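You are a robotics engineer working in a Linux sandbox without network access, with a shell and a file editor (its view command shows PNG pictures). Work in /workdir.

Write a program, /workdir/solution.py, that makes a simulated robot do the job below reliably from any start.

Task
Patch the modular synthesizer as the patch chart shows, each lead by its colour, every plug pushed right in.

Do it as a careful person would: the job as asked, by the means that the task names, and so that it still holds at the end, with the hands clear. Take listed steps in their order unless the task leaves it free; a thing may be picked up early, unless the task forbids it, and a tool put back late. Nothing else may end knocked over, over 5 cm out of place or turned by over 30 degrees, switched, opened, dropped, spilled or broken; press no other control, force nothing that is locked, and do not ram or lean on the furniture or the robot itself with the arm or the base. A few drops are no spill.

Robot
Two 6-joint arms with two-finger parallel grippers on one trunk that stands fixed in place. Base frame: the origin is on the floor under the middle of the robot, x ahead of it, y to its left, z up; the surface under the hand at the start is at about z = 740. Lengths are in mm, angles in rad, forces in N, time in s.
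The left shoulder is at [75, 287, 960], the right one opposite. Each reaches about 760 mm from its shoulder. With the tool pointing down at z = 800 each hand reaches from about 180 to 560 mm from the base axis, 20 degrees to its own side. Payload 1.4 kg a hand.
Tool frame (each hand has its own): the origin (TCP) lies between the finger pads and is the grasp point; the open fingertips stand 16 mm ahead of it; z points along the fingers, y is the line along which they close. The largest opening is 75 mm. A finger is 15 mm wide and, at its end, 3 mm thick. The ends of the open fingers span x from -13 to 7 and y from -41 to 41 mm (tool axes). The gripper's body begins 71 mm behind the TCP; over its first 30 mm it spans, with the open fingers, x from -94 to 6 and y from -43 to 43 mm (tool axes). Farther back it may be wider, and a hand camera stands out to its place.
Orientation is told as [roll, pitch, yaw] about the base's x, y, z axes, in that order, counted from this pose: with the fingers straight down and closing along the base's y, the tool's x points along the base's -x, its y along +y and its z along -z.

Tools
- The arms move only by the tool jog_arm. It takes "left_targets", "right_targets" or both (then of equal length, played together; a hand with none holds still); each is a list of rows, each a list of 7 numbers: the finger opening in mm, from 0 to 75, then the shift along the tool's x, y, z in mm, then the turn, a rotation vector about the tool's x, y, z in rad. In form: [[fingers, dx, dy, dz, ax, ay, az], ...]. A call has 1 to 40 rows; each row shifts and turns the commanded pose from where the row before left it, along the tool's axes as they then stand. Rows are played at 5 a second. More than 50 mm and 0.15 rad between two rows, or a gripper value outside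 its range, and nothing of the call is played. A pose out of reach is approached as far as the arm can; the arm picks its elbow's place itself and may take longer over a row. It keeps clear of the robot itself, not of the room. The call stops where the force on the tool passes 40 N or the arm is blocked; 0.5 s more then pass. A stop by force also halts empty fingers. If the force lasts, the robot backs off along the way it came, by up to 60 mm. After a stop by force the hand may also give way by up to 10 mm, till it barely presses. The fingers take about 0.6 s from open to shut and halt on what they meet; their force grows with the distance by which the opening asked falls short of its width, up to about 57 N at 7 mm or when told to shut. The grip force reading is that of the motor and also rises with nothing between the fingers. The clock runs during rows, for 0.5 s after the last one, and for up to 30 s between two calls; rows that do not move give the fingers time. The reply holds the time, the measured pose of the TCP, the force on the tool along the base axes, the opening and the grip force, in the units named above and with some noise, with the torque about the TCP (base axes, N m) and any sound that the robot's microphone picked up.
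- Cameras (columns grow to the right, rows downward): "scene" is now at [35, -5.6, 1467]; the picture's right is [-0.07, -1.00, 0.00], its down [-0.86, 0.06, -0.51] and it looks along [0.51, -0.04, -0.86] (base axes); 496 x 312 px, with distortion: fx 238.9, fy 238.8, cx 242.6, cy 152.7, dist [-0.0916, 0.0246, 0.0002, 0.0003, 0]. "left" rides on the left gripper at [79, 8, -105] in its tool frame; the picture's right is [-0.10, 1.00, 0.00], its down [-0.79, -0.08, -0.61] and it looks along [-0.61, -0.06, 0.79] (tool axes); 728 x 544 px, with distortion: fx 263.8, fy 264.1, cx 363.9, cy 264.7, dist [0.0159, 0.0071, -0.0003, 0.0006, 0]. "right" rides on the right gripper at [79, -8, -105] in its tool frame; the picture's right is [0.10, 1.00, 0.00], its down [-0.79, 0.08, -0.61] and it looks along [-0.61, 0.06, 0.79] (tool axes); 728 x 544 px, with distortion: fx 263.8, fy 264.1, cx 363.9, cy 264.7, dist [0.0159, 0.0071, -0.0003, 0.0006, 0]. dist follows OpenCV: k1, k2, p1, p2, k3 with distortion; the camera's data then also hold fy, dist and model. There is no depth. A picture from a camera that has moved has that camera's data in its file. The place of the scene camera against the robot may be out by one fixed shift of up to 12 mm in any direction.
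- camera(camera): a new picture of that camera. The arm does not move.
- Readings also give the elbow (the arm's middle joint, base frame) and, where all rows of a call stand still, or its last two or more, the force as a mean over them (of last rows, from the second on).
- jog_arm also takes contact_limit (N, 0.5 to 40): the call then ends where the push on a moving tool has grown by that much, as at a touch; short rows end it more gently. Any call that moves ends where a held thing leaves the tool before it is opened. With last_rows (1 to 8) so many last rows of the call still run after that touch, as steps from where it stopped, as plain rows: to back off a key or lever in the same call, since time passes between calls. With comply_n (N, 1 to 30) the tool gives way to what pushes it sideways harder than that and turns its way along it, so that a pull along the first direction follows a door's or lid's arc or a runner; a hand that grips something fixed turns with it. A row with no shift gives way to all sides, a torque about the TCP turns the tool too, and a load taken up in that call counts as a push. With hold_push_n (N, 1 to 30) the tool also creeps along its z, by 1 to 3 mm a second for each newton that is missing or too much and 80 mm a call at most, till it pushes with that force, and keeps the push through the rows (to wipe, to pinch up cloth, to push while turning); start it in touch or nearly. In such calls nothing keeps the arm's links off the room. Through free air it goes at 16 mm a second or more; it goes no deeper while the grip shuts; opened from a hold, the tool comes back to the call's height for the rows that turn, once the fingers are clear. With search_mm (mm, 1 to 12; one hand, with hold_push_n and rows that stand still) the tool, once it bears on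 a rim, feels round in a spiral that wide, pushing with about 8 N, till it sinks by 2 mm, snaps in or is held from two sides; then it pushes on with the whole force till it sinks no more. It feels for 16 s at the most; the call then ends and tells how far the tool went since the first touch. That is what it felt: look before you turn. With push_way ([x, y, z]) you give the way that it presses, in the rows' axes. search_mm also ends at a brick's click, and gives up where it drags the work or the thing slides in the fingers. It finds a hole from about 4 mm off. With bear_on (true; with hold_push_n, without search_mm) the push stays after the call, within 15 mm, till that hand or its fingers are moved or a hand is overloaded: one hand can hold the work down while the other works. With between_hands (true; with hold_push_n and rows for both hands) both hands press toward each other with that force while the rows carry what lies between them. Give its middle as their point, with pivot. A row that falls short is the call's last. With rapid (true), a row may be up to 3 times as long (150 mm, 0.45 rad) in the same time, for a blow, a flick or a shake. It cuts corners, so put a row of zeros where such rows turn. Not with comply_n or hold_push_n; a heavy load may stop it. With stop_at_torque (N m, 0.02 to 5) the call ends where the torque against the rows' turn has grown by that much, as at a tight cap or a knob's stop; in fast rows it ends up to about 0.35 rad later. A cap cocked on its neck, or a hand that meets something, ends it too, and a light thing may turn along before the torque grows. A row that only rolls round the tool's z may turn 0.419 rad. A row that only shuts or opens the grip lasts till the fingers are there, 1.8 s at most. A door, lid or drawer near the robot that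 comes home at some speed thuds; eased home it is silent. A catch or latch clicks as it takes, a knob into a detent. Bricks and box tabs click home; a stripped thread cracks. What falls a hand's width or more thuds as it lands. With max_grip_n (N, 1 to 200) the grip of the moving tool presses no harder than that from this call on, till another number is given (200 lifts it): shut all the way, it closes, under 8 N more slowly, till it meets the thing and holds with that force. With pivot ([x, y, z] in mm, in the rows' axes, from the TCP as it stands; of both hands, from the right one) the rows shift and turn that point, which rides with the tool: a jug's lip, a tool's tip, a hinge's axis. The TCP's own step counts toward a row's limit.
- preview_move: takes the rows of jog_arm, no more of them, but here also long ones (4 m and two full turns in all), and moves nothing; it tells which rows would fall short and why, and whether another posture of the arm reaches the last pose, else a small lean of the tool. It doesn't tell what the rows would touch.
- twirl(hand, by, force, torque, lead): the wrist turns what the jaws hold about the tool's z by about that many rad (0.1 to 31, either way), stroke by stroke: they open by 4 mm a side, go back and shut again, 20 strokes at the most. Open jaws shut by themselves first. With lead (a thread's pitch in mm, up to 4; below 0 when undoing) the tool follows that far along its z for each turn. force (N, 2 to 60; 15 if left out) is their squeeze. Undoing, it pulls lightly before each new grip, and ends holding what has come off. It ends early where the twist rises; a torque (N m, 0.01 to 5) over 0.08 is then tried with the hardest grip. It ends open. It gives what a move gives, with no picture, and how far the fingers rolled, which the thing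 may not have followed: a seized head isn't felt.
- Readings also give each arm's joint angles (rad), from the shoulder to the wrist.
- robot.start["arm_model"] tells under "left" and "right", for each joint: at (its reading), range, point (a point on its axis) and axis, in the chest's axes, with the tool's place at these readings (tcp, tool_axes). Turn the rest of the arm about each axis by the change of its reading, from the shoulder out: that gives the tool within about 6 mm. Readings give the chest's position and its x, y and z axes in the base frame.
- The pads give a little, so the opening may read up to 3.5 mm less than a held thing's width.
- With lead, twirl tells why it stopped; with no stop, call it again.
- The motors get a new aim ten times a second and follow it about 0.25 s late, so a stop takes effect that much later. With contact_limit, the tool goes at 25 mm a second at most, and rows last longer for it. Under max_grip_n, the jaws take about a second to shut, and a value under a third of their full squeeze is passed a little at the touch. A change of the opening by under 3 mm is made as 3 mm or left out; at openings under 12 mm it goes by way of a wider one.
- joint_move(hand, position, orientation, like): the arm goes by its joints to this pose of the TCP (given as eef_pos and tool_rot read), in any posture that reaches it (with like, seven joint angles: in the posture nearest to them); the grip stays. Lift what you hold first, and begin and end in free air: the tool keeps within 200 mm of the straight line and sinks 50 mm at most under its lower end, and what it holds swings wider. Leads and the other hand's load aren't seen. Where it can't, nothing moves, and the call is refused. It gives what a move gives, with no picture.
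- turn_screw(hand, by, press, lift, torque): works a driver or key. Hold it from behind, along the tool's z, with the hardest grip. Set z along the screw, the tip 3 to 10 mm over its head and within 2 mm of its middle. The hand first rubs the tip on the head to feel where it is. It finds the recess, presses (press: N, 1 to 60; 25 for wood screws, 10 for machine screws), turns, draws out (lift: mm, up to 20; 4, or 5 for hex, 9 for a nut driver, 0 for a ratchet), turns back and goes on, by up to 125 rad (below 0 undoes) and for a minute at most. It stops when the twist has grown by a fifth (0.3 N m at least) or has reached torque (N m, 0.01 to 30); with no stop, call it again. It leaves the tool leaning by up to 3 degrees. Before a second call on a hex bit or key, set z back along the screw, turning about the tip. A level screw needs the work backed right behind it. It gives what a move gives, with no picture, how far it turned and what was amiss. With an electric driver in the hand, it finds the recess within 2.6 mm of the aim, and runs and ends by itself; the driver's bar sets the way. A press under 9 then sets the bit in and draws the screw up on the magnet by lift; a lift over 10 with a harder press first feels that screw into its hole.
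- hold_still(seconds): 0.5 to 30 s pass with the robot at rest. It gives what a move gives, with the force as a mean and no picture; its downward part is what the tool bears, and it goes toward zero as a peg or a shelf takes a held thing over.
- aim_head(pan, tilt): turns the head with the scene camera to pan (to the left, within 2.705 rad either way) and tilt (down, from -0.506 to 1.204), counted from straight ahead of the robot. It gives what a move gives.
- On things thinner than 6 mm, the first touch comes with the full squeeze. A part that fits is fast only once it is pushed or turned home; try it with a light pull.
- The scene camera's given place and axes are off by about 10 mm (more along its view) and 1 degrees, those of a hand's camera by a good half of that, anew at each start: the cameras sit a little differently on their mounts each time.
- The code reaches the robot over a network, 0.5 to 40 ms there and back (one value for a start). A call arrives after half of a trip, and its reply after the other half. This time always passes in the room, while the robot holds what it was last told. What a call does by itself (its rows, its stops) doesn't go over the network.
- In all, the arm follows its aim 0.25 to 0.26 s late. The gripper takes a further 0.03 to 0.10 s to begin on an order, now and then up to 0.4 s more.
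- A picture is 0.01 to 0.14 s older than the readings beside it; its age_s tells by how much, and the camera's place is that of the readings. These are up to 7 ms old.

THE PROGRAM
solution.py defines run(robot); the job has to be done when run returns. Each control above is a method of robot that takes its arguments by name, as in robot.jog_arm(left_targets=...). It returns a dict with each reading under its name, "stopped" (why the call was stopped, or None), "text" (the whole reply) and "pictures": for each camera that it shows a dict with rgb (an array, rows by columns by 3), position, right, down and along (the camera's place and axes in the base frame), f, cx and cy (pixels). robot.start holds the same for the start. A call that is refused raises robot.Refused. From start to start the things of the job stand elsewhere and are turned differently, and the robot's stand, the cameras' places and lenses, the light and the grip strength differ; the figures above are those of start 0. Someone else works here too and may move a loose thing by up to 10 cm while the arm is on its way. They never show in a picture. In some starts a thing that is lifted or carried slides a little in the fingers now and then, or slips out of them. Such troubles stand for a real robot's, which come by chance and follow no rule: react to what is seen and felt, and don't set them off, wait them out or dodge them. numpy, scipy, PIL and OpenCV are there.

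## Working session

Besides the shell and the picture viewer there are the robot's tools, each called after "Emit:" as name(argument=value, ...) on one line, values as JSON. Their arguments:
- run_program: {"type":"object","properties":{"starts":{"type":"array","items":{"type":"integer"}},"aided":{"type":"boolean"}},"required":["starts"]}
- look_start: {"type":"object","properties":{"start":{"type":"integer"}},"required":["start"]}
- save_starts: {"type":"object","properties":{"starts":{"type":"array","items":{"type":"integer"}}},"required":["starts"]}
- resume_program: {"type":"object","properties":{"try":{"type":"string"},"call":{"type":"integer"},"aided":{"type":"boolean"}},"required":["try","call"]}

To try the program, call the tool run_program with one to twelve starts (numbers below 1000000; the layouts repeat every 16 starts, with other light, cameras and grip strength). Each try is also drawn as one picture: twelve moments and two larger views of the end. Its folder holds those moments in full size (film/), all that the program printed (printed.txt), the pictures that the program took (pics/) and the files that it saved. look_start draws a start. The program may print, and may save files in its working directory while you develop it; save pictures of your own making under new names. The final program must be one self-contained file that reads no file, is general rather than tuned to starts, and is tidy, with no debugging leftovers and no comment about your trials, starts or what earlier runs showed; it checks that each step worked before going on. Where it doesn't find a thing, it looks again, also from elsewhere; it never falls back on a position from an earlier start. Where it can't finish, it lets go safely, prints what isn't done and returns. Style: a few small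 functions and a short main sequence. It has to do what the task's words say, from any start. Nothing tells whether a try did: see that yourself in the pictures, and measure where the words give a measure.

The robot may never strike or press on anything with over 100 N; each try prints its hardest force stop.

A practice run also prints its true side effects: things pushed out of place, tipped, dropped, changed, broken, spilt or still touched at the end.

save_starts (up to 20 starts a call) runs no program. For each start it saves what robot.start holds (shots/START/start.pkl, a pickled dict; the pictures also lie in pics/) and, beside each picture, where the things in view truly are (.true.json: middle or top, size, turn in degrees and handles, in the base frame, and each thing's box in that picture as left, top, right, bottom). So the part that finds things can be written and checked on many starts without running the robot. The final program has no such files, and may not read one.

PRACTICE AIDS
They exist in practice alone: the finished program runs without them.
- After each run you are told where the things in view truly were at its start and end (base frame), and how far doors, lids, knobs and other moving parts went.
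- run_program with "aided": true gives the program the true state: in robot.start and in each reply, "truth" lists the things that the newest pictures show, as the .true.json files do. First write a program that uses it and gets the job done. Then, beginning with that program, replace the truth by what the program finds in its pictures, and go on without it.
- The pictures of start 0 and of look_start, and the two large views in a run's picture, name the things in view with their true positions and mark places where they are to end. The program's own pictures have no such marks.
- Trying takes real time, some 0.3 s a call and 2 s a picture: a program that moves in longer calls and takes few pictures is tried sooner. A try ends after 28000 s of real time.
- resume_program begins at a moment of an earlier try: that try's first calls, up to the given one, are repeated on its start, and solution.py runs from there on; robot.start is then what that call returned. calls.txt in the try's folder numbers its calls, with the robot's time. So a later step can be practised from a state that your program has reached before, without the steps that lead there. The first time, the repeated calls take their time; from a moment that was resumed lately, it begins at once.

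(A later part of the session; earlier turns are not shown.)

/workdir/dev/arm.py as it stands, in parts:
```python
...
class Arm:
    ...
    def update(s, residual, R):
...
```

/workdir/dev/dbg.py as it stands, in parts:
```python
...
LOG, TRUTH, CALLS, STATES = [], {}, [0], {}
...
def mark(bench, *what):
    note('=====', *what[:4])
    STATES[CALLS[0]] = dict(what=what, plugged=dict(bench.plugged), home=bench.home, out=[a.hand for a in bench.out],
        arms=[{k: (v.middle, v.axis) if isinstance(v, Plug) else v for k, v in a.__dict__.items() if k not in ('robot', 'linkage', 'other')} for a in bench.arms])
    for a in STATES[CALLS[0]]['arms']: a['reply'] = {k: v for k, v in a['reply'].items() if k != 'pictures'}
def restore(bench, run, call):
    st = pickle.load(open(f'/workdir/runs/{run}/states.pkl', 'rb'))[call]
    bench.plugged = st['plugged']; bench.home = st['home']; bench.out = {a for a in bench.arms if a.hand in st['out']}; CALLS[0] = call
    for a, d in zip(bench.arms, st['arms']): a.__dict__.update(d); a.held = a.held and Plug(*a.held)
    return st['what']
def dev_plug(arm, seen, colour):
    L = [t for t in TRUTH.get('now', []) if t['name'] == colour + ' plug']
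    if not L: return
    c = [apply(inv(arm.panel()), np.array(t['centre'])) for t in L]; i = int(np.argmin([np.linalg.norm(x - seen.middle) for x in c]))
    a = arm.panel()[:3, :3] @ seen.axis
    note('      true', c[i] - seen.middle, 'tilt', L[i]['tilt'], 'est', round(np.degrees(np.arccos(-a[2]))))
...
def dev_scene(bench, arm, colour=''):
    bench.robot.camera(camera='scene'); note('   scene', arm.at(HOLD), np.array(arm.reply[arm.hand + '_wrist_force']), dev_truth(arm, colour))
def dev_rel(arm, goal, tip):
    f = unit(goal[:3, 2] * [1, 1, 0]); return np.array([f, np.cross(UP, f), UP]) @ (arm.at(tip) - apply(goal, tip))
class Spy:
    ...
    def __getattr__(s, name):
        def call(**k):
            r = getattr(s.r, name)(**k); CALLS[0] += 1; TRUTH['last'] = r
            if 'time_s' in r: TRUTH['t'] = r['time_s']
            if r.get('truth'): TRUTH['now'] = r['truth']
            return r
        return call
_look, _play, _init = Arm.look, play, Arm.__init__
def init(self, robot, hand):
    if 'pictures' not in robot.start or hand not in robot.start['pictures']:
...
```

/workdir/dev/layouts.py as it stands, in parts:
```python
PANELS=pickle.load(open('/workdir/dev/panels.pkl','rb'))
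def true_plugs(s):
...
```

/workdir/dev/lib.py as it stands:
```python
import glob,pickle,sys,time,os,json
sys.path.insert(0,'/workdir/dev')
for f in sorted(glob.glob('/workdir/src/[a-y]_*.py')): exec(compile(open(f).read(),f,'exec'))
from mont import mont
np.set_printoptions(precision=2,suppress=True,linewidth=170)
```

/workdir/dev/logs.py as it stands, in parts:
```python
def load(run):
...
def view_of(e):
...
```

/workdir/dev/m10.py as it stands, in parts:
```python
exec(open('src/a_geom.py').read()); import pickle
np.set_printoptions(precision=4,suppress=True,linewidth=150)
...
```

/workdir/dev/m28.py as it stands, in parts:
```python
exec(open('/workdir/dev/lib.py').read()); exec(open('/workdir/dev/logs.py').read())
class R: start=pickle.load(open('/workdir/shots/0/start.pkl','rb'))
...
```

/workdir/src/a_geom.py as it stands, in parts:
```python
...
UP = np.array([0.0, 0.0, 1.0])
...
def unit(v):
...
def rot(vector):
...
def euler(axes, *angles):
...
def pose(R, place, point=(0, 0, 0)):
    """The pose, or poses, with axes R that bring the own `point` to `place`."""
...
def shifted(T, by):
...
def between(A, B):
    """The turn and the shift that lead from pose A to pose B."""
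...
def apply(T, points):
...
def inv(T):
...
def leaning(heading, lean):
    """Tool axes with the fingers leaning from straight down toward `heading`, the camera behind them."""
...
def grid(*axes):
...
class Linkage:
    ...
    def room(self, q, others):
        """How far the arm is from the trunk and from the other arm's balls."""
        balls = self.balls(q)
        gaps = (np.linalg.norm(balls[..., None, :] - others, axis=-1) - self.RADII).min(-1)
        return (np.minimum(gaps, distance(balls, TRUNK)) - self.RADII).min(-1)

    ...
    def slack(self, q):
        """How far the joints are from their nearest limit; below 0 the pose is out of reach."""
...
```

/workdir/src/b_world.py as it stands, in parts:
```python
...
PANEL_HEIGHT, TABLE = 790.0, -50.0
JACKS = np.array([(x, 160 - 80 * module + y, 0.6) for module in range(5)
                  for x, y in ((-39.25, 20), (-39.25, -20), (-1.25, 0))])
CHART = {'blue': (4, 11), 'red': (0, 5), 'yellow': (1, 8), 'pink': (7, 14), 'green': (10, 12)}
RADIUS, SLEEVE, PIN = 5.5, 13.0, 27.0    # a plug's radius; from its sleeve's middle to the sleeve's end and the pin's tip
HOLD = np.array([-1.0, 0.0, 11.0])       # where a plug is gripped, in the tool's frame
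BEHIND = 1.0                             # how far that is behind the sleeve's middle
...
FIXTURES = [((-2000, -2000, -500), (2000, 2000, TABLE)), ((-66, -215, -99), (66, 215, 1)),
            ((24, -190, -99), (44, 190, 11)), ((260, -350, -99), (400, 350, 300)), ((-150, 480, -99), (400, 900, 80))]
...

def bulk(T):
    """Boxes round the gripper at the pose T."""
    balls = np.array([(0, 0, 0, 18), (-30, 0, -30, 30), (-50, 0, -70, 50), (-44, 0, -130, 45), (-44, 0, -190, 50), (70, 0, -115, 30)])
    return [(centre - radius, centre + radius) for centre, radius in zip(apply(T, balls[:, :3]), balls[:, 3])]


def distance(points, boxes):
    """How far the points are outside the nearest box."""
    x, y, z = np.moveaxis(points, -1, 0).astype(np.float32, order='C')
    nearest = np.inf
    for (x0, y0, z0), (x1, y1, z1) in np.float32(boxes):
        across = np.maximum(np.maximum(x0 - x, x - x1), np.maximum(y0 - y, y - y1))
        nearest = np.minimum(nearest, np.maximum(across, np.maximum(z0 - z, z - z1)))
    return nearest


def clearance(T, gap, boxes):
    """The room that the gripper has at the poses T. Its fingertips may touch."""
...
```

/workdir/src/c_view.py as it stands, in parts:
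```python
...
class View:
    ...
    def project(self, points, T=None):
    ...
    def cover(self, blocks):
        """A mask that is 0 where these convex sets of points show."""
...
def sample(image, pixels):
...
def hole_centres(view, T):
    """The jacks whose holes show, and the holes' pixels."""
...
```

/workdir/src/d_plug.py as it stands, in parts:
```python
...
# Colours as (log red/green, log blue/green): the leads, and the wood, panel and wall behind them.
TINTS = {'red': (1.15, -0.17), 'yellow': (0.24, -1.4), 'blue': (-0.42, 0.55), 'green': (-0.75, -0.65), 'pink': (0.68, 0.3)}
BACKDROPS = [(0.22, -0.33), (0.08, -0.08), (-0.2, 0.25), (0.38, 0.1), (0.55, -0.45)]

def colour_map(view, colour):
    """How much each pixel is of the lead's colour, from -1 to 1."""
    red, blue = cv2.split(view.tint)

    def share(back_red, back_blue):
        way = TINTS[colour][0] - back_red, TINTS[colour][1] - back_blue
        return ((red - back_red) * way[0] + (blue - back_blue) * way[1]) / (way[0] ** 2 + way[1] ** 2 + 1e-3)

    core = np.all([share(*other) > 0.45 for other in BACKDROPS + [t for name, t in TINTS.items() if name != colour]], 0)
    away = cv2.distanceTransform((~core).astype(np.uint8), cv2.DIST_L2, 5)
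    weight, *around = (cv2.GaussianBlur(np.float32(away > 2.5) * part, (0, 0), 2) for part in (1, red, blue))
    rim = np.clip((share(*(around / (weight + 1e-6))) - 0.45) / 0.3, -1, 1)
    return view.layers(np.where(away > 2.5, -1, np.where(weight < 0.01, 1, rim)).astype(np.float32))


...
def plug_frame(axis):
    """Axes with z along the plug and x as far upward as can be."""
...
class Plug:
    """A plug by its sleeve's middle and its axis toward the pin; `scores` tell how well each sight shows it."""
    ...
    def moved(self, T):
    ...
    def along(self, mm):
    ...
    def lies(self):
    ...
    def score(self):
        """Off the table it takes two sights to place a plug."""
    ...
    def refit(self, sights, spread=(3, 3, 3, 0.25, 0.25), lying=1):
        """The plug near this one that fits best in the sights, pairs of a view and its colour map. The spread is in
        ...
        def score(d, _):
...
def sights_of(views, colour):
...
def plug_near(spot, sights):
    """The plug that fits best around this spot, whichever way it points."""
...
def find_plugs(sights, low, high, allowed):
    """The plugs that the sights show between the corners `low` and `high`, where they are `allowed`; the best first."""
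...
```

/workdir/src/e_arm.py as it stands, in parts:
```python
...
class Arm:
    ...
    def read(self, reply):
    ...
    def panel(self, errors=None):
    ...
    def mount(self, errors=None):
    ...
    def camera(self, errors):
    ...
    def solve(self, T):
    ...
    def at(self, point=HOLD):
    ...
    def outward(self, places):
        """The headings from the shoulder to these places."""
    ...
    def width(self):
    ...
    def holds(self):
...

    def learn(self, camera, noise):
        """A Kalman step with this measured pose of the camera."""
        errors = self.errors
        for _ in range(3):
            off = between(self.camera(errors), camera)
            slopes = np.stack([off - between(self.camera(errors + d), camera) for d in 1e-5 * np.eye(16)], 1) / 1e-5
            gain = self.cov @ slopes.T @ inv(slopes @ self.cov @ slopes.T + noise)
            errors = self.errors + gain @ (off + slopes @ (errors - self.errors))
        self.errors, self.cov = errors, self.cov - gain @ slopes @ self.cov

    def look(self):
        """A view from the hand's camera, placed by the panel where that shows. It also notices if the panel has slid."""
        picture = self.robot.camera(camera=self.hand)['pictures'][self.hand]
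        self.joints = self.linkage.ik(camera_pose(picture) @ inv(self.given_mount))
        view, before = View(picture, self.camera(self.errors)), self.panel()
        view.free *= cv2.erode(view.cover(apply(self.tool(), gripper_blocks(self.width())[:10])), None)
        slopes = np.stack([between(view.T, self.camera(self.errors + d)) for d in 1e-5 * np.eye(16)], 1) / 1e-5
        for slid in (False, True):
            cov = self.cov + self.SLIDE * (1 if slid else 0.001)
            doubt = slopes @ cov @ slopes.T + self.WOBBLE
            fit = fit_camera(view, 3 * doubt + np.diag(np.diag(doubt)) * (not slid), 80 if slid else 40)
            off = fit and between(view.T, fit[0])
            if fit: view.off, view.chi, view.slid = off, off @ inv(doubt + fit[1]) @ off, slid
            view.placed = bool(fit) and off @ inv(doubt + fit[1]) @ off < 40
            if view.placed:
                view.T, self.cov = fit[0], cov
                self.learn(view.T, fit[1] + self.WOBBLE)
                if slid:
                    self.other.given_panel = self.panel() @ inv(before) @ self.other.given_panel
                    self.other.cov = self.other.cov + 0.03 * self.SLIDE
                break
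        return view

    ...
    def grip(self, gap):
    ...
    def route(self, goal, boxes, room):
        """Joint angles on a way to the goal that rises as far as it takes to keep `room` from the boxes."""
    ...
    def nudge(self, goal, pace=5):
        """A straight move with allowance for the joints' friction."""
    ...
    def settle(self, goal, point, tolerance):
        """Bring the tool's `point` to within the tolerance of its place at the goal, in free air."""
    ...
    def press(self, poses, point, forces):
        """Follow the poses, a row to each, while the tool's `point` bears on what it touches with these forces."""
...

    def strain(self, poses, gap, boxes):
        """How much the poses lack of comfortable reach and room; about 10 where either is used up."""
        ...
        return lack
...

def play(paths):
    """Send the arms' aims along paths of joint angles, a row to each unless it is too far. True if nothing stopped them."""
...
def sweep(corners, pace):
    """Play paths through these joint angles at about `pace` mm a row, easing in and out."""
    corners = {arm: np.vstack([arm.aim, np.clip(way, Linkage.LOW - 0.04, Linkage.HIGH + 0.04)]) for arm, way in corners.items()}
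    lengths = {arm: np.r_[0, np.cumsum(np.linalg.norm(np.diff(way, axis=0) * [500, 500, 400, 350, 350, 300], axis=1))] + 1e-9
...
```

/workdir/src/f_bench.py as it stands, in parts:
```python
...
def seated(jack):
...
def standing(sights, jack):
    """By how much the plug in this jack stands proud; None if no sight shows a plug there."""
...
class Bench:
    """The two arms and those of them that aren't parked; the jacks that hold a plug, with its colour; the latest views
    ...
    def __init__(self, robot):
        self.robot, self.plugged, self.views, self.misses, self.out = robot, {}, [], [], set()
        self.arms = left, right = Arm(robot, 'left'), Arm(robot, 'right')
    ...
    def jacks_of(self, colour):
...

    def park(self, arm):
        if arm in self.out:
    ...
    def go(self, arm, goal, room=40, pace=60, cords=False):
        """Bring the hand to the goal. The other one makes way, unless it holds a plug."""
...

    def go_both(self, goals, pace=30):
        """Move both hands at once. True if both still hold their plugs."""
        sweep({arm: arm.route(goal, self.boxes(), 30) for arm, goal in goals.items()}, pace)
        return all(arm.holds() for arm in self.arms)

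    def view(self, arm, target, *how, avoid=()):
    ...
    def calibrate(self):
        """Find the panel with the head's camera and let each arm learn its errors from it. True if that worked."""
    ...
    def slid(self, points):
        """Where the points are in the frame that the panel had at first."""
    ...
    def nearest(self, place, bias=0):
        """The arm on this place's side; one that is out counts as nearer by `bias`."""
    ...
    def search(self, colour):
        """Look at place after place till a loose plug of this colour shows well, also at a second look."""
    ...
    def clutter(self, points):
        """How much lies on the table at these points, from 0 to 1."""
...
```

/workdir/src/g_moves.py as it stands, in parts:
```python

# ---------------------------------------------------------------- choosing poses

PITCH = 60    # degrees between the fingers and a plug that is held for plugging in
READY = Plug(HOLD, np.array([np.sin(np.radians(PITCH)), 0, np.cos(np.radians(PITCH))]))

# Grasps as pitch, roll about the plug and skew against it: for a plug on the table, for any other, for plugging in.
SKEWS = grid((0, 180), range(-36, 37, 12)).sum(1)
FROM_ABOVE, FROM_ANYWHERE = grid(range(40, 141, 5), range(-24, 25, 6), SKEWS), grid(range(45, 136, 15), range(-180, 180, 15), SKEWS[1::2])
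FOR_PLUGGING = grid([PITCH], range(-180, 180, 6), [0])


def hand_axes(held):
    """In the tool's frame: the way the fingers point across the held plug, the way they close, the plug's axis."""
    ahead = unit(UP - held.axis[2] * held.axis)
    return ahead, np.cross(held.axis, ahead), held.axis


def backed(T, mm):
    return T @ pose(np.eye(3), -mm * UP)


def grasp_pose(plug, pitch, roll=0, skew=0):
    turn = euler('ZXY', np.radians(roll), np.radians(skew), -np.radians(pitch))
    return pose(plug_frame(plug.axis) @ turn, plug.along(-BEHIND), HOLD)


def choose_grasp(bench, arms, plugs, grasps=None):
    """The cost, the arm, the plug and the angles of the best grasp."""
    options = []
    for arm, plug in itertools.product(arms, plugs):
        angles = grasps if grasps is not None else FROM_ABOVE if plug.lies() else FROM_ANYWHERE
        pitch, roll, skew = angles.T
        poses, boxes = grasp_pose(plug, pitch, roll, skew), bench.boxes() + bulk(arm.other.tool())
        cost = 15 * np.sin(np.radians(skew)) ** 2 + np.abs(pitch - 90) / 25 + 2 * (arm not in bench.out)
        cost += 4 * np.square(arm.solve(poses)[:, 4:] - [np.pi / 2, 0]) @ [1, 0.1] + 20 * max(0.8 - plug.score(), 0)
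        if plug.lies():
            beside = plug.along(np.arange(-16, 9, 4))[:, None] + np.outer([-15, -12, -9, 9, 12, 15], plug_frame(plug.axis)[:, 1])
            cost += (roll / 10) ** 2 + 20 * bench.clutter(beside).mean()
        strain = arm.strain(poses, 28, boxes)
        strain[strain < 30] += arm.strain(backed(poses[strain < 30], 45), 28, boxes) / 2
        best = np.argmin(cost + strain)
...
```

```bash
cd /workdir && python - <<'E'
p='src/d_plug.py'; s=open(p).read()
s=s.replace("'blue': (-0.42, 0.55)","'blue': (-0.33, 0.46)")
s=s.replace("BACKDROPS = [(0.22, -0.33), (0.08, -0.08), (-0.2, 0.25), (0.38, 0.1), (0.55, -0.45)]",
"BACKDROPS = [(0.22, -0.33), (0.08, -0.08), (0.38, 0.1), (0.55, -0.45)]\nBLUE_MODULE, ITS_TINT = grid((-66, 66), (-122, -38), [0]), (-0.27, 0.34)")
s=s.replace("""    away = cv2.distanceTransform((~core)""","""    core &= (share(*ITS_TINT) > 0.45) | (view.cover([BLUE_MODULE]) > 0)
    away = cv2.distanceTransform((~core)""")
open(p,'w').write(s)
E
cat > dev/t4.py <<'E'
# hanging detection on logged pairs
exec(open('/workdir/dev/lib.py').read()); exec(open('/workdir/dev/logs.py').read())
import re
for run in sys.argv[1:]:
    L=load(run); last=[]; 
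    for line in open(f'/workdir/runs/{run}/notes.txt'):
        if '===== patch' in line: colour=line.split()[-1]
        m=re.search(r'look#(\d+)',line)
        if m: last=last[-1:]+[int(m[1])]
        if '] hanging' in line and colour=='blue':
            es=[L[i] for i in last]; T=[(apply(inv(es[-1]['panel']),np.array(t['centre'],float)),t['tilt']) for t in es[-1]['truth']+es[0]['truth'] if t['name']==colour+' plug']
            T=min(T,key=lambda t:t[0][2]) if T else (np.zeros(3),0)
            P=find_plugs(sights_of([view_of(e) for e in es],colour),np.array([-270,-150,-20]),np.array([-30,170,190]),lambda p:p[...,2]>TABLE)
            print(run[4:],last,T[1],[((p.middle-T[0]).round().astype(int).tolist(),round(np.degrees(np.arccos(-p.axis[2]))),(p.scores*100).astype(int).tolist()) for p in P])
E
python dev/t4.py 030_start4 030_start5 030_start11 030_start2 030_start9 030_start0 | tr -d ','; python - <<'E'
exec(open('/workdir/dev/lib.py').read()); exec(open('/workdir/dev/logs.py').read())
for s in (4,5,11,2,9,0):
    L=load(f'030_start{s}'); out=[]
    for e in L[:30:3]:
        v=view_of(e); px=v.project(grid(range(-60,60,4),range(-115,-45,4),[0]))[None]; ok=sample(v.free,px)[0]>0.9
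        if ok.sum()>200: out.append('%.2f,%.2f'%tuple(np.median(sample(v.tint,px)[0][ok],0)))
    print(s,' '.join(out).replace('0.','.'))
E
```

```text
start4 [15 16] 3 [([-3 0 4] 3 [59 74])]
start4 [17 18] 3 [([-2 -3 1] 10 [74 79])]
start4 [19 20] 3 [([-3 0 4] 10 [59 69])]
start4 [25 26] 3 [([-3 0 2] 3 [52 73])]
start4 [27 28] 3 [([-3 2 9] 39 [59 61])]
start4 [30 31] 3 [([1 0 1] 7 [63 62])]
start5 [18 19] 6 [([-5 -2 4] 6 [81 85])]
start5 [20 21] 6 [([-1 -10 -4] 14 [84 87])]
start5 [22 23] 6 [([-5 -2 4] 7 [76 85])]
start11 [15 16] 6 [([-1 3 3] 4 [76 80])]
start11 [17 18] 6 [([2 -10 -7] 8 [81 81])]
start11 [19 20] 6 [([0 3 2] 3 [74 79])]
start11 [25 26] 12 [([-1 5 5] 12 [63 61])]
start11 [27 28] 12 [([2 -7 -4] 18 [70 69])]
start11 [29 30] 12 [([0 4 4] 13 [61 66])]
start2 [15 16] 1 [([-20 -1 5] 0 [56 68])]
start2 [17 18] 1 [([-17 -9 1] 18 [70 73])]
start2 [20 21] 1 [([-19 -2 4] 1 [67 65])]
start2 [26 27] 1 [([-19 -2 4] 1 [54 81])]
start2 [28 29] 1 [([-17 -11 -1] 21 [80 79])]
start2 [31 32] 1 [([-19 -2 3] 1 [55 81])]
start9 [44 45] 8 [([1 1 5] 7 [78 77])]
start9 [46 47] 8 [([2 1 5] 10 [79 75])]
start9 [49 50] 10 [([-10 0 7] 6 [49 82])]
start9 [51 52] 10 [([-10 1 7] 9 [83 65])]
start9 [53 54] 10 [([-8 2 7] 9 [47 73])]
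start0 [44 45] 6 [([-2 1 3] 7 [80 78])]
start0 [46 47] 6 [([-1 0 3] 3 [80 76])]
start0 [49 50] 6 [([-1 1 3] 6 [61 78])]
4 -.12,.18 -.15,.20 -.06,.16 -.10,.17 -.07,.15 -.11,.17 -.13,.18 -.08,.15 -.12,.18 -.14,.19
5 -.03,.13 -.03,.14 -.12,.19 -.15,.20 -.13,.19 -.13,.19 -.01,.11 -.01,.13 -.15,.20
11 -.15,.21 -.15,.21 -.11,.19 -.16,.20 -.12,.15 -.12,.19 -.13,.19 -.12,.15 -.12,.18
2 -.11,.16 -.13,.17 -.06,.11 -.10,.13 -.06,.08 -.10,.16 -.12,.16 -.13,.17 -.11,.16
9 -.15,.19 -.18,.20 -.10,.17 -.12,.18 -.09,.16 -.09,.16 -.09,.16 -.09,.16 -.09,.15 .00,.07
0 -.20,.22 -.21,.22 -.18,.19 -.22,.21 -.19,.19 -.19,.19 -.19,.19 -.18,.17 -.18,.17 -.19,.18
```

```bash
cd /workdir && python - <<'E'
def sub(p,a,b):
    s=open(p).read(); assert a in s,(p,a); open(p,'w').write(s.replace(a,b))
sub('src/d_plug.py','(-0.27, 0.34)','(-0.2, 0.24)')
sub('src/a_geom.py','''        """How far the arm is from the trunk and from the other arm's balls."""
        balls = self.balls(q)
        gaps = (np.linalg.norm(balls[..., None, :] - others, axis=-1) - self.RADII).min(-1)
''','''        """How far the arm is from being stopped short of the trunk or of the other arm's balls."""
        balls = self.balls(q)
        gaps = (np.linalg.norm(balls[..., None, :] - others, axis=-1) - self.RADII).min(-1) - 28
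''')
s=open('src/b_world.py').read(); i=s.index('def bulk'); j=s.index('def distance'); open('src/b_world.py','w').write(s[:i]+s[j:])
p='src/e_arm.py'
sub(p,"view.placed = bool(fit) and off @ inv(doubt + fit[1]) @ off < 40","view.placed = bool(fit) and off @ inv(doubt + fit[1]) @ off < (40 if slid else 14)")
s=open(p).read(); i=s.index('    def strain'); j=s.index('def play')
s=s[:i]+'''    def room(self, poses, others=None):
        """The arm's room at these poses, with the other arm at these joint angles or else parked."""
        return self.linkage.room(self.solve(poses), self.other.linkage.balls(self.other.parked if others is None else others))

    def strain(self, poses, gap, boxes, others=None):
        """How much the poses lack of comfortable reach and room; about 10 where either is used up."""
        lack = 1000 * np.maximum(0.1 - self.slack(poses), 0) ** 2 + np.maximum(18 - self.room(poses, others), 0) ** 2 / 25
        lack[lack < 80] += np.maximum(9 - clearance(poses[lack < 80], gap, boxes), 0) ** 2 / 5
        return lack

    def aloft(self, place, pin=(0, 0, 0), others=None):
        """An easy pose with the grip at this place in the air and the held plug's pin as near as can be to that way."""
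        turn, lean, roll = grid((-15, 0, 15, 30, 45), range(20, 91, 10), range(-105, 106, 15)).T
        R = leaning(self.outward(place) - self.side * turn, lean) @ euler('Z', np.radians(roll))
        poses = pose(R, place, HOLD)
        cost = np.abs(turn) / 20 + np.abs(lean - 40) / 40 + np.abs(roll) / 60 + 2 * (self.side * roll < 0)
        return poses[np.argmin(cost - 12 * R @ self.held.axis @ pin + self.strain(poses, 10, FIXTURES[:2], others))]

    def viewpoint(self, target, boxes, turn=0, slant=25, far=280, roll=0):
        """The tool pose that shows the target above the fingertips: as near as can be to the wished slant from straight
        down, turn from the arm's own direction (toward its other side), distance and roll of the camera."""
        change = grid(range(-45, 46, 15), range(-30, 31, 10), range(-40, 121, 40))
        turns, slants, fars = (change + [turn, slant, far]).T
        R = leaning(self.outward(target) - self.side * turns, slants - 15) @ rot(np.radians(roll) * np.array([-0.26, 0, 0.97]))
        poses = pose(R, target, self.mount()[:3, 3] + np.outer(fars, [-0.26, 0, 0.97]))
        room = np.minimum(clearance(poses, 75, boxes), 30 + self.room(poses, self.other.stays()))
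        cost = np.abs(change) @ [1.5, 1.5, 0.3] + 1000 * (self.slack(poses) < 0.05)
        return poses[np.argmin(cost + 100 * np.maximum(45 - room, 0))]


'''+s[j:]
s=s.replace('''    def learn(self''','''    def stays(self):
        """Where the joints are while the other arm works."""
        return self.joints if self.holds() else self.parked

    def learn(self''')
s=s.replace('''    """Play paths through these joint angles at about `pace` mm a row, easing in and out."""
''','''    """Play paths through these joint angles at about `pace` mm a row, easing in and out, unless a wrist would flip over."""
    if any(np.abs(np.diff(way, axis=0)).max(initial=0) > 0.9 for way in corners.values()):
        note('FLIP')
        return False
''')
open(p,'w').write(s)

p='src/f_bench.py'
sub(p,'''    def go_both(self, goals, pace=30):
        """Move both hands at once. True if both still hold their plugs."""
        sweep({arm: arm.route(goal, self.boxes(), 30) for arm, goal in goals.items()}, pace)
''','''    def go_both(self, goals):
        """Move both hands at once. True if both still hold their plugs."""
        sweep({arm: arm.route(goal, self.boxes(), 30) for arm, goal in goals.items()}, 40)
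''')
open('src/g_moves.py','w').write('''

# ---------------------------------------------------------------- choosing poses

PITCH = 60    # degrees between the fingers and a plug that is held for plugging in
READY = Plug(HOLD, np.array([np.sin(np.radians(PITCH)), 0, np.cos(np.radians(PITCH))]))
HIGH = 320    # the height at which a hand lets a lead hang

# Grasps as pitch, roll about the plug and skew against it: for a plug on the table, for any other, for plugging in.
FROM_ABOVE = grid(range(40, 141, 5), range(-18, 19, 6), grid((0, 180), range(-36, 37, 12)).sum(1))
FROM_ANYWHERE = grid(range(45, 136, 15), range(-180, 180, 15), grid((0, 180), (-24, 0, 24)).sum(1))
FOR_PLUGGING = grid([PITCH], range(-180, 180, 6), [0])


def hand_axes(held):
    """In the tool's frame: the way the fingers point across the held plug, the way they close, the plug's axis."""
    ahead = unit(UP - held.axis[2] * held.axis)
    return ahead, np.cross(held.axis, ahead), held.axis


def backed(T, mm):
    return T @ pose(np.eye(3), -mm * UP)


def grasp_pose(plug, pitch, roll=0, skew=0):
    turn = euler('ZXY', np.radians(roll), np.radians(skew), -np.radians(pitch))
    return pose(plug_frame(plug.axis) @ turn, plug.along(-BEHIND), HOLD)


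def choose_grasp(bench, arms, plugs, grasps=None):
    """The strain, the arm, the plug and the angles of the best grasp."""
    options = []
    for arm, plug in itertools.product(arms, plugs):
        angles = grasps if grasps is not None else FROM_ABOVE if plug.lies() else FROM_ANYWHERE
        pitch, roll, skew = angles.T
        poses, around = grasp_pose(plug, pitch, roll, skew), (28, bench.boxes(), arm.other.stays())
        cost = 15 * np.sin(np.radians(skew)) ** 2 + np.abs(pitch - 90) / 25 + 2 * (skew > 90) + (arm not in bench.out)
        cost += np.square(arm.solve(poses)[:, 4:] - [np.pi / 2, 0]) @ [4, 0.4] + 20 * max(0.8 - plug.score(), 0)
        if plug.lies():
            beside = plug.along(np.arange(-16, 9, 4))[:, None] + np.outer([-15, -12, -9, 9, 12, 15], plug_frame(plug.axis)[:, 1])
            cost += (roll / 9) ** 2 + 20 * bench.clutter(beside).mean() - 7 * ((pitch == PITCH) & (skew == 0))
        strain = arm.strain(poses, *around)
        strain[strain < 30] += arm.strain(backed(poses[strain < 30], 45), *around) / 2
        best = np.argmin(cost + strain)
        options.append((cost[best] + strain[best], strain[best], arm, plug, angles[best]))
    return min(options, key=lambda option: option[0])[1:]


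def seating(arm, held, jack, boxes):
    """The best tool pose that stands the held plug's tip on the jack, and its strain."""
    ahead, across, axis = hand_axes(held)
    poses = pose(euler('Z', np.radians(np.arange(-120, 121, 6))) @ [ahead, -across, -axis], JACKS[jack], held.along(PIN))
    strain = arm.strain(shifted(poses, (SLEEVE - PIN) * UP), 22, boxes) + 5 * (arm.solve(poses)[:, 4] - np.pi / 2) ** 2
    return poses[np.argmin(strain)], strain.min()


def choose_jacks(bench, colour):
    """The hands with their jacks, in the order of plugging in. A hand that reaches neither jack gets a spare one."""
    options = []
    for (first, second), (jack, mate) in itertools.product(itertools.permutations(bench.arms), itertools.permutations(CHART[colour])):
        begin = seating(first, READY, jack, bench.boxes())[1]
        for other in set(range(len(JACKS))) - {jack, *bench.plugged}:
            cost = begin + 2 * (first.side * (JACKS[jack][1] - JACKS[other][1]) < 0)
            if other != mate:
                cost += 12 + max(np.linalg.norm(JACKS[other] - JACKS[jack]) - 170, 0) + 3 * (JACKS[other][0] > -20)
            options.append((cost, first, jack, second, other))
    best = (np.inf,)
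    for cost, first, jack, second, other in sorted(options, key=lambda option: option[0]):
        if cost < best[0]:
            cost += seating(second, READY, other, bench.boxes(also=[jack]))[1]
            best = min(best, (cost, (first, jack), (second, other)), key=lambda option: option[0])
    note('plan', best[0], [(arm.hand, jack) for arm, jack in best[1:]])
    return best[1:]


def way_in(arm, goal):
    """A pose in front of the goal from which the hand passes under the loops."""
    ahead = unit(goal[:3, 2] * [1, 1, 0])
    poses = shifted(goal, np.outer([-120, -95, -70, -40], ahead) + np.outer([35, 45, 55, 60], UP))
    return poses[np.argmax(np.minimum(np.minimum(arm.slack(poses), arm.room(poses) / 100 - 0.1), 0))]


def waiting(bench, arm, goal):
    """A pose beside the other hand's goal, clear of that hand but near enough to leave the lead slack."""
    offsets = grid(range(-160, 41, 20), range(-180, 181, 20), (70, 110))
    offsets = offsets[(np.linalg.norm(offsets, axis=1) < 205) & (arm.side * offsets @ bench.site()[1] > 50)]
    places = apply(goal, HOLD) + offsets
    poses = pose(leaning(arm.outward(places), PITCH), places, HOLD)
    room = np.minimum(*(arm.room(poses, arm.other.solve(T)) for T in (goal, way_in(arm.other, goal))))
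    return poses[np.argmin(arm.strain(poses, 10, bench.boxes(True)) - np.minimum(room, 50) / 2 + offsets[:, 0] / 40)]


# ---------------------------------------------------------------- getting a lead into the hands

def let_go(arm, gap=30, back=70):
    arm.grip(gap)
    arm.nudge(backed(arm.tool(), back), 12)


def close_on(arm, plug, goal):
    """Bring the open fingers round the plug and shut them. True if they have it well; else they let go."""
    arm.nudge(backed(goal, 22), 10)
    arm.settle(backed(goal, 16), HOLD, (2, 2, 3))
    arm.nudge(goal, 4)
    held = plug.moved(inv(arm.tool()))
    arm.grip(0)
    note('down', held, 'gap', arm.width())
    arm.held = Plug(held.middle * [1, 0, 1], unit(held.axis * [1, 0, 1]))
    if not arm.holds() or arm.width() < 8.7:
        let_go(arm, 40)
    return arm.holds()


def pick(bench, arm, plug, angles, colour, sights):
    """Look at the plug from close by and grip it. True if it is in the fingers."""
    note('grasp', arm.hand, plug, angles)
    arm.gap = 60
    if not bench.go(arm, backed(grasp_pose(plug, *angles), 45), 30, 50):
        return False
    sights = [(view, 0.3 * colours) for view, colours in sights] + sights_of([arm.look()], colour)
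    seen = plug_near(plug.middle, sights)
    note('close', seen)
    dev_plug(arm, seen, colour)
    options = grasp_pose(seen, *(angles + grid([0], range(-180, 180, 3), [0])).T)
    goal = options[np.argmax((options * grasp_pose(plug, *angles))[:, :3, :3].sum((1, 2)))]
    if seen.scores[-1] < 0.45 or seen.axis @ plug.axis < 0.85 or arm.slack(goal) < -0.08:
        return False
    arm.gap = 24 + 20 * abs(np.sin(np.radians(angles[2]))) if seen.lies() else 40
    return close_on(arm, seen, goal)


def shove(bench, y, way):
    """Slide the synthesizer some 30 mm at this y, toward the robot (way -1) or away from it (1), with shut fingers."""
    spot = np.array([-way * 94.0, y, -24])
    arm = bench.nearest(spot)
    poses = pose(leaning(*grid(arm.outward(spot) + np.arange(-30, 31, 10), range(15, 56, 5)).T), spot, HOLD)
    start = poses[np.argmin(arm.strain(poses, 0, bench.boxes()) + 5 * np.abs(poses[:, :2, 2] - [0.5 + 0.25 * way, 0]).sum(1))]
    arm.gap = 0
    if bench.go(arm, shifted(start, 45 * UP), 30, 50, True) and arm.nudge(start, 8):
        end, pulse = shifted(start, np.array([55 * way, 0, 0])), np.r_[0.25, 0.5, 0.75, [1] * 5, 0.6, 0.3, 0]
        arm.nudge(end, 6)
        for newtons in range(5, 20, 2):
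            arm.press(np.array([end] * len(pulse)), HOLD, np.outer(newtons * pulse, [way, 0, min(way, 0) * 0.35]))
            note('shoved', newtons, arm.at() - spot)
            if (arm.at() - spot)[0] * way > 38 or arm.at()[2] > -8:
                break
        arm.nudge(pose(start[:3, :3], arm.at() + [-12 * way, 0, 40], HOLD), 10)
    bench.view(arm, (0, y / 3, 0), 0, 30, 300)
    note('slid', bench.slid(grid([0], (-170, 0, 170), [0]))[:, 0])


def set_straight(bench):
    """Slide the synthesizer back if it has got out of its place."""
    ends = grid([0], (-180, 180), [0])
    for _ in range(5):
        off = bench.slid(ends)[:, 0]
        if abs(off.mean()) > 28:
            shove(bench, ends[np.argmax(np.abs(off)), 1], -np.sign(off.mean()))


def pick_loose(bench, colour):
    """Grip a plug of the loose lead, making room for that behind the synthesizer if need be. The hand, or None."""
    for _ in range(4):
        plugs, sights = bench.search(colour)
        if not plugs:
            return None
        strain, arm, plug, angles = choose_grasp(bench, bench.arms, plugs)
        note('strain', strain)
        if strain < 14 or plug.middle[0] < 66 or bench.slid(np.zeros(3))[0] < -36:
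            if strain < 60 and pick(bench, arm, plug, angles, colour, sights):
                return arm
            bench.misses.append(plug.middle)
            return None
        shove(bench, np.copysign(180, plug.middle[1]), -1)
    return None


def hoist(bench, arm):
    """Raise the gripped plug till its lead hangs free in front of the synthesizer. True if it does. A lead that lies by
    a corner may be caught round the foot there; it comes out when drawn straight up, with the case lifting a little."""
    spot = arm.at()[:2]
    corner = np.sign(spot) * (68, 195)
    spot = corner + (20, 0) if np.linalg.norm(spot - corner) < 160 else np.clip(spot, (-180, -300), (80, 300))
    arm.nudge(shifted(arm.tool(), 50 * UP), 12)
    if not (arm.holds() and bench.go(arm, arm.aloft(np.r_[spot, 130]), 30, 30)):
        return False
    for height in (HIGH, HIGH + 45, HIGH + 90):
        arm.nudge(arm.aloft(np.r_[spot, height]), 14)
        if arm.holds() and arm.at()[2] > height - 20:
            return bench.go(arm, arm.aloft(bench.site()[0] + HIGH * UP, UP), 30, 30) and arm.holds()
    return False


def take_hanging(bench, arm, colour):
    """Grip the plug that hangs from the other hand, ready for plugging in. True if both hands then hold the lead."""
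    top, sights = arm.other.at(), []
    for turn in (-15, 30, 5) * 3:
        if not arm.other.holds():
            break
        view = bench.view(arm, top - 255 * UP, turn, 60, 240, avoid=[(top - (50, 50, HIGH), top + (50, 50, 0))])
        sights = sights[-2:] + sights_of([view], colour)
        plugs = find_plugs(sights, top - (130, 130, 360), top + (130, 130, -130), lambda points: points[..., 2] > TABLE + 12)
        if len(sights) > 1: note('hanging', *plugs)
        if plugs:
            strain, _, plug, angles = choose_grasp(bench, [arm], plugs[:1], FOR_PLUGGING)
            note('strain', strain)
            if strain < 25:
                if pick(bench, arm, plug, angles, colour, sights):
                    return arm.other.holds()
                sights = []
    return False


def spread(bench, *heights):
    """Bring the hands side by side in front of the synthesizer, the upper one by way of these heights."""
    site, left = bench.site()
    return all(bench.go_both({arm: arm.aloft(site + 85 * arm.side * left + np.clip(arm.at()[2], 120, height) * UP) for arm in bench.arms})
               for height in heights)


def swap(bench, upper):
    """The hands change heights, and the one that was on top lets its plug hang, without a kink. True if that worked."""
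    site, left = bench.site()
    top, chord = upper.other.aloft(site + HIGH * UP, UP), 150 * upper.side * left - 230 * UP
    if spread(bench, 260, 170) and bench.go_both({upper.other: top, upper: upper.aloft(site + HIGH * UP + chord, unit(chord), upper.other.solve(top))}):
        note('release', upper.tool()[:3, :3] @ upper.held.axis @ unit(chord))
        let_go(upper, 60)
    return upper.other.holds() and not upper.holds()


def lay_down(bench):
    """Put what the hands hold on the table."""
    for arm in sorted(bench.arms, key=lambda arm: arm.at()[2]):
        if arm.gap == 0 and arm.width() > 1:
            if not arm.other.holds():
                place = np.array([-140, arm.at()[1], TABLE + 22])
                bench.go(arm, pose(leaning(arm.outward(place), 35), place, HOLD), 25, 30)
            let_go(arm, 60)
            bench.park(arm)


# ---------------------------------------------------------------- plugging in

def measure_both(bench, colour):
    """Correct the held plugs' places in the fingers, which each camera sees from the side in the other hand."""
    sights = sights_of([arm.look() for arm in bench.arms], colour)
    for arm, both in zip(bench.arms, (sights[::-1], sights)):
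        tool = both[-1][0].T @ inv(arm.mount())
        seen = arm.held.moved(tool).refit(both, (2, 1, 4, 0.1, 0.04), 0)
        note('stereo', arm.held, seen.moved(inv(tool)))
        dev_plug(arm, seen, colour)
        arm.held = seen.moved(inv(tool))


def measure_held(arm, colour):
    """The held plug in the tool's frame, by how the hand's camera sees it against the panel."""
    view = arm.look()
    expected = arm.held.moved(view.T @ inv(arm.mount()))
    seen = expected.refit(sights_of([view], colour), (0.05, 1.5, 4, 0.002, 0.06), 0)
    dev_plug(arm, seen, colour)
    return seen.moved(inv(arm.tool()))


def find_hole(arm, goal, tip, start, end):
    """Set the pin down at `start` from the goal and draw it lightly to `end`. True if the hole has caught it."""
    arm.settle(shifted(goal, start + 6 * UP), tip, (1, 1, 3))
    arm.nudge(shifted(goal, start - UP), 2.5)
    arm.press(shifted(goal, [start - UP] * 3), tip, np.outer([2, 4, 4], -UP))
    trail, way = [arm.at(tip)], unit(end - start)
    for stretch in np.linspace(start, end, 13)[1:].reshape(4, 3, 3):
        pull = 3 * unit((apply(goal, tip) + stretch[-1] + 8 * way - trail[-1]) * [1, 1, 0])
        arm.press(shifted(goal, stretch - UP), tip, pull - 4 * UP)
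        trail.append(arm.at(tip))
        sunk = max(point[2] for point in trail) - trail[-1][2]
        if sunk > 1.5 or sunk > 0.7 and len(trail) > 2 and (trail[-1] - trail[-2]) @ way < 1:
            dev_trail(goal, tip, trail)
            return True
    dev_trail(goal, tip, trail)
    return (trail[-1] - trail[-3]) @ way < 2


def push_home(arm, goal, tip):
    """Push the plug down, rocking it a little so that it doesn't jam. True if it has snapped in."""
    ahead, across = unit(goal[:3, 2] * [1, 1, 0]), goal[:3, 1]
    newtons = np.r_[7, 10, np.linspace(12, 23, 16), 19, 15, 11, 7, 3, 1]
    rows = np.arange(len(newtons))
    rocking = np.outer(0.06 * np.sin(rows * np.pi / 3), across) + np.outer(0.035 * np.sin(rows * np.pi / 4.5), ahead)
    turns = rot(rocking * (rows <= 18)[:, None]) @ goal[:3, :3]
    place = arm.at(tip)
    depths = np.linspace(0, place[2] - seated(0).along(PIN)[2], 9)[np.minimum(rows, 8)]
    arm.press(pose(turns, place - np.outer(depths, UP), tip), tip, np.outer(newtons, -UP))
    note('push', dev_rel(arm, goal, tip), 57.3 * between(goal, arm.tool())[:3] @ np.array([ahead, across, UP]).T)
    return 'snap' in arm.reply['text']


def seat(arm, goal, tip):
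    """Push the plug home from where the hole has caught it. False if it skids off or stays out."""
    caught = arm.at(tip)
    for attempt in range(3):
        if attempt == 2:
            arm.grip(15)
            arm.grip(0)
        if push_home(arm, goal, tip):
            return True
        if arm.at(tip)[2] > -3.5 or np.linalg.norm((arm.at(tip) - caught)[:2]) > 5:
            return False
    return arm.at(tip)[2] < -6


def withdraw(bench, arm, goal, colour, jack):
    """Let go of the plug in the jack, look at it and back away."""
    let_go(arm, 22)
    bench.check([arm.look()], {jack: colour})
    arm.nudge(way_in(arm, shifted(goal, 25 * UP)), 20)


def insert(bench, arm, colour, jack):
    """Plug the held plug into the jack and let go of it. True if it then stands there."""
    goal = seating(arm, arm.held, jack, bench.boxes())[0]
    if not bench.go(arm, shifted(goal, 16 * UP), 12, 20):
        return False
    for side, reach in ((0, 6), (0, 9), (2, 8), (-2, 8)):
        if not arm.holds():
            break
        held = measure_held(arm, colour)
        (goal, strain), tip = seating(arm, held, jack, bench.boxes()), held.along(PIN)
        note('held', held, 'strain', strain)
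        if strain > 25:
            break
        ahead, across, _ = hand_axes(held) @ goal[:3, :3].T
        if find_hole(arm, goal, tip, side * across - reach * ahead, side * across + reach * ahead) and seat(arm, goal, tip):
            bench.plugged[jack] = colour
            withdraw(bench, arm, goal, colour, jack)
            return jack in bench.plugged
        arm.nudge(pose(goal[:3, :3], apply(goal, tip) + 16 * UP, tip), 8)
    return False


def plug_in(bench, colour):
    """Plug in both ends of the lead that the hands hold."""
    (first, jack), (second, mate) = choose_jacks(bench, colour)
    if not spread(bench, 260, 120):
        return
    measure_both(bench, colour)
    goal = seating(first, first.held, jack, bench.boxes())[0]
    if (bench.go_both({first: way_in(first, goal), second: waiting(bench, second, goal)})
            and insert(bench, first, colour, jack) and second.holds()):
        mark(bench, 'second', colour)
        bench.go(second, way_in(second, seating(second, second.held, mate, bench.boxes())[0]), 20, 30)
        insert(bench, second, colour, mate)


def take_standing(bench, jack, next_jack=None):
    """Grip the plug that stands in the jack, with a hand that reaches the next one too. The hand, or None."""
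    boxes = [box for box in bench.boxes() if distance(JACKS[jack] + 20 * UP, [box]) > 0]
    arm = min(bench.arms, key=lambda arm: sum(seating(arm, READY, j, boxes)[1] for j in {jack, next_jack} - {None}))
    goal = shifted(seating(arm, READY, jack, boxes)[0], (SLEEVE - PIN + bench.proud.get(jack, 0) + BEHIND) * UP)
    arm.gap = 24
    if bench.go(arm, way_in(arm, goal), 30, 50, True) and arm.nudge(backed(goal, 45), 15):
        arm.look()
        if close_on(arm, Plug(seated(jack).along(-bench.proud.get(jack, 0)), -UP), goal):
            return arm
    return None


def pull_out(bench, arm, jack):
    """Draw the gripped plug out of its jack. True if it has come out."""
    start, tip = arm.tool(), arm.held.along(PIN)
    for newtons in (4, 7, 10, 13, 16):
        rocking = rot(np.outer(0.04 * np.sin(np.arange(10) * np.pi / 2.25), start[:3, 1])) @ start[:3, :3]
        arm.press(pose(rocking, apply(start, tip) + 10 * UP, tip), tip, np.outer(newtons * np.r_[0.3, 0.6, [1] * 5, 0.6, 0.3, 0], UP))
        note('pull', newtons, arm.at(tip) - JACKS[jack])
        if arm.at(tip)[2] > -5:
            del bench.plugged[jack]
            return arm.nudge(shifted(start, 40 * UP), 8) and arm.holds()
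    return False


def patch(bench, colour):
    """One go at getting the lead of this colour into its jacks."""
    mark(bench, 'patch', colour)
    jacks = bench.jacks_of(colour)
    if len(jacks) == 2:
        (wrong,), (right,) = set(jacks) - set(CHART[colour]), set(CHART[colour]) - set(jacks)
        arm = take_standing(bench, wrong, right)
        if arm and pull_out(bench, arm, wrong):
            insert(bench, arm, colour, right)
    else:
        arm = take_standing(bench, jacks[0]) if jacks else pick_loose(bench, colour)
        if (arm and (not jacks or pull_out(bench, arm, jacks[0])) and hoist(bench, arm) and take_hanging(bench, arm.other, colour)
                and (arm.held.axis @ READY.axis > 0.995 or swap(bench, arm) and take_hanging(bench, arm, colour))):
            mark(bench, 'plug_in', colour)
            plug_in(bench, colour)
    lay_down(bench)
    set_straight(bench)
''')
p='src/f_bench.py'
sub(p,"self.robot, self.plugged, self.views, self.misses, self.out = robot, {}, [], [], set()","self.robot, self.plugged, self.proud, self.views, self.misses, self.out = robot, {}, {}, [], [], set()")
sub(p,'''    def park(self, arm):''','''    def check(self, views, plugged):
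        """Note how far the plugs in these jacks stand proud, and forget those whose jack shows empty."""
        views = [view for view in views if view.placed]
        empty = [tuple(jack) for view in views for jack in hole_centres(view, view.T)[0]]
        for jack, colour in list(plugged.items()) if views else ():
            proud = standing(sights_of(views, colour), jack)
            if proud is not None:
                self.proud[jack] = proud
            elif tuple(JACKS[jack]) in empty:
                note('EMPTY', jack)
                del self.plugged[jack]

    def park(self, arm):''')
sub('dev/dbg.py','''def dev_rel(''','''def dev_trail(goal, tip, trail):
    f = unit(goal[:3, 2] * [1, 1, 0]); note('  trail', *[np.array([f, np.cross(UP, f), UP]) @ (p - apply(goal, tip)) for p in trail])
def dev_rel(''')
sub('dev/dbg.py',"[apply(inv(arm.panel()), np.array(t['centre'])) for t in L]; i =","[apply(inv(TRUTH.get('S', arm.panel())), np.array(t['centre'], float)) + [0, 0, 0] - 2.5 * seen.axis for t in L]; i =")
sub('dev/dbg.py',"            if r.get('truth'): TRUTH['now'] = r['truth']\n","""            if r.get('truth'):
                TRUTH['now'] = r['truth']
                for t in r['truth']:
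                    if t['name'].startswith('modular'): TRUTH['S'] = pose(rot(np.radians(t['yaw'] + 90) * UP), np.array(t['centre']) + [0, 0, 20.])
""")
sub('dev/dbg.py',"'out=[a.hand" if False else "home=bench.home,","home=bench.home, proud=dict(bench.proud),")
sub('dev/dbg.py',"bench.home = st['home'];","bench.home = st['home']; bench.proud = st.get('proud', {});")
E
cat > dev/x2.py <<'E'

def run(robot):
    bench = Bench(robot)
    job = open('/workdir/dev/job.txt').read().split()
    if job[0] == 'new':
        bench.calibrate()
    else:
        what = restore(bench, job[0], int(job[1]))
        if what[0] == 'plug_in':
            plug_in(bench, what[1]); lay_down(bench)
    for colour in job[2:] or CHART:
        if colour[0] == '-':
            arm = take_standing(bench, int(colour[1:]))
            if arm and pull_out(bench, arm, int(colour[1:])):
                dev_scene(bench, arm); insert(bench, arm, 'red', int(colour[1:]))
            continue
        for _ in range(3):
            if set(bench.jacks_of(colour)) != set(CHART[colour]):
                patch(bench, colour)
    mark(bench, 'end', bench.plugged)
    for arm in bench.arms:
        bench.park(arm)
E
cat > dev/t3.py <<'E'
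exec(open('/workdir/dev/lib.py').read()); exec(open('/workdir/dev/layouts.py').read())
def note(*a): pass
class R: start=pickle.load(open('/workdir/shots/0/start.pkl','rb'))
b=Bench(R)
for s in range(16):
    P=PANELS[s].copy(); P[2,3]=790; b.plugged={}
    for a in b.arms: a.given_panel=P; a.joints=a.parked
    print(s,end=' ')
    for c in CHART:
        if c in true_plugs(s):
            st,arm,plug,ang=choose_grasp(b,b.arms,[Plug(m,ax,[.9,.9]).moved(inv(P)) for m,ax in true_plugs(s)[c]]); print(f'{c[0]}{st:.0f}'+arm.hand[0]+('*' if ang[0]==60 and ang[2]==0 else ''),end=' ')
        (f,j),(g,k)=choose_jacks(b,c); goal=seating(f,READY,j,b.boxes())[0]; W=waiting(b,g,goal)
        print(f'{f.hand[0]}{j}-{k} w{g.room(W,f.solve(goal)):.0f}',end=' | '); b.plugged.update({x:c for x in CHART[c]})
    print()
E
python dev/t3.py; dev/build.sh dev/x2.py dev/dbg.py; echo "030_start11 196 -5 -0" > dev/job.txt
```

```text
0 b16r l4-11 w64 | r0r r0-5 w55 | y0l r8-1 w66 | p0r r14-7 w61 | g0l r12-10 w65 | 
1 b13r l4-11 w61 | r0r r0-5 w54 | y0l r8-1 w60 | p0r r14-7 w66 | g0l r12-10 w61 | 
2 b6r l4-11 w63 | r0r r0-5 w60 | y0l r8-1 w53 | p0r l7-14 w78 | g0l r12-10 w60 | 
3 b0r l4-11 w63 | r0r r0-5 w77 | y0l r8-1 w52 | p0r l7-14 w52 | g0l l10-12 w70 | 
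4 b3r r11-4 w59 | r0r l5-0 w80 | y0l r8-1 w66 | p0r l7-14 w52 | g0l l10-12 w69 | 
5 b4r r11-4 w60 | r0r r0-5 w63 | y0l r8-1 w66 | p0r l7-14 w60 | g0l r12-10 w66 | 
6 b51r l4-11 w65 | r0r l0-6 w66 | y0l r8-1 w54 | p0r r14-7 w59 | g0l l10-12 w52 | 
7 b4r r11-4 w60 | r0r r0-5 w62 | y0l r8-1 w52 | p0r l7-14 w52 | g0l r12-10 w60 | 
8 b31r r11-4 w59 | r0r r0-5 w62 | y0l r8-1 w57 | p0r r14-7 w65 | g0l l10-12 w63 | 
9 b81r r11-4 w66 | r0r r0-5 w58 | y0l r8-1 w57 | p0r l7-14 w66 | g0l l10-12 w67 | 
10 b3r r11-4 w57 | r0r r0-5 w76 | y0l r8-1 w61 | p0r l7-14 w65 | g0l l10-12 w63 | 
11 b3r r11-4 w64 | r0r r0-5 w64 | y0l r8-1 w66 | p0r l7-14 w62 | g0l r12-10 w60 | 
12 b12r l4-11 w66 | r0r r0-5 w63 | y0l r8-1 w66 | p0r l7-14 w68 | g0l r12-10 w60 | 
13 b13r l4-11 w65 | r0r r0-5 w54 | y0l r8-1 w66 | p0r l7-14 w52 | g0l l10-12 w62 | 
14 b1l l11-12 w71 | r0l l0-6 w57 | y0l l8-12 w53 | p0r r7-14 w53 | g0l r12-10 w57 | 
15 b7r l4-11 w66 | r0r r0-5 w62 | y0l r8-1 w52 | p0r l7-14 w68 | g0l r12-10 w60 | 
```

```bash
cd /workdir && cat > dev/m29.py <<'E'
exec(open('/workdir/dev/lib.py').read()); exec(open('/workdir/dev/layouts.py').read())
def note(*a): pass
class R: start=pickle.load(open('/workdir/shots/0/start.pkl','rb'))
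b=Bench(R)
for s in (0,4):
    P=PANELS[s].copy(); P[2,3]=790
    for a in b.arms: a.given_panel=P; a.joints=a.parked
    for c in ('red','yellow','green','pink'):
        pl=Plug(*true_plugs(s)[c][0]).moved(inv(P)); print(s,c,pl.middle,pl.axis,choose_grasp(b,b.arms,[pl])[3])
        for a in b.arms:
            T=grasp_pose(pl,np.array([60]),0,0); print('   ',a.hand,a.solve(T),a.slack(T),a.room(T),clearance(T,28,FIXTURES))
E
python dev/m29.py | head -12
```

```text
0 red [-101.7  -219.75  -44.5 ] [ 0.26 -0.97  0.  ] [90.  6.  0.]
    left [[-0.91  1.34  0.78  0.54  1.78 -2.77]] [-0.79] [70.1] [2.82]
    right [[ 0.45  0.84  1.8   0.62  2.08 -1.33]] [0.65] [140.42] [2.82]
0 yellow [-252.06  171.34  -44.5 ] [-0.53  0.85  0.  ] [90.  0.  0.]
    left [[-0.75  1.    1.51  1.15  1.43  0.24]] [0.29] [113.05] [2.83]
    right [[0.84 0.95 1.57 0.46 1.07 1.91]] [0.07] [105.18] [2.83]
0 green [-159.22  176.05  -44.5 ] [0.42 0.91 0.  ] [90.  0.  0.]
    left [[-0.81  0.86  1.75  0.73  1.08  1.17]] [0.71] [98.68] [2.82]
    right [[ 0.89  0.85  1.82 -0.05  1.46  2.94]] [-0.96] [88.07] [2.82]
0 pink [-209.6   -26.66  -44.5 ] [ 0. -1.  0.] [90.  0.  0.]
    left [[-0.72  0.72  2.09 -0.02  1.96 -2.35]] [-0.37] [100.74] [2.82]
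    right [[ 0.94  1.16  1.15  1.27  1.86 -0.55]] [0.17] [85.08] [2.82]
```

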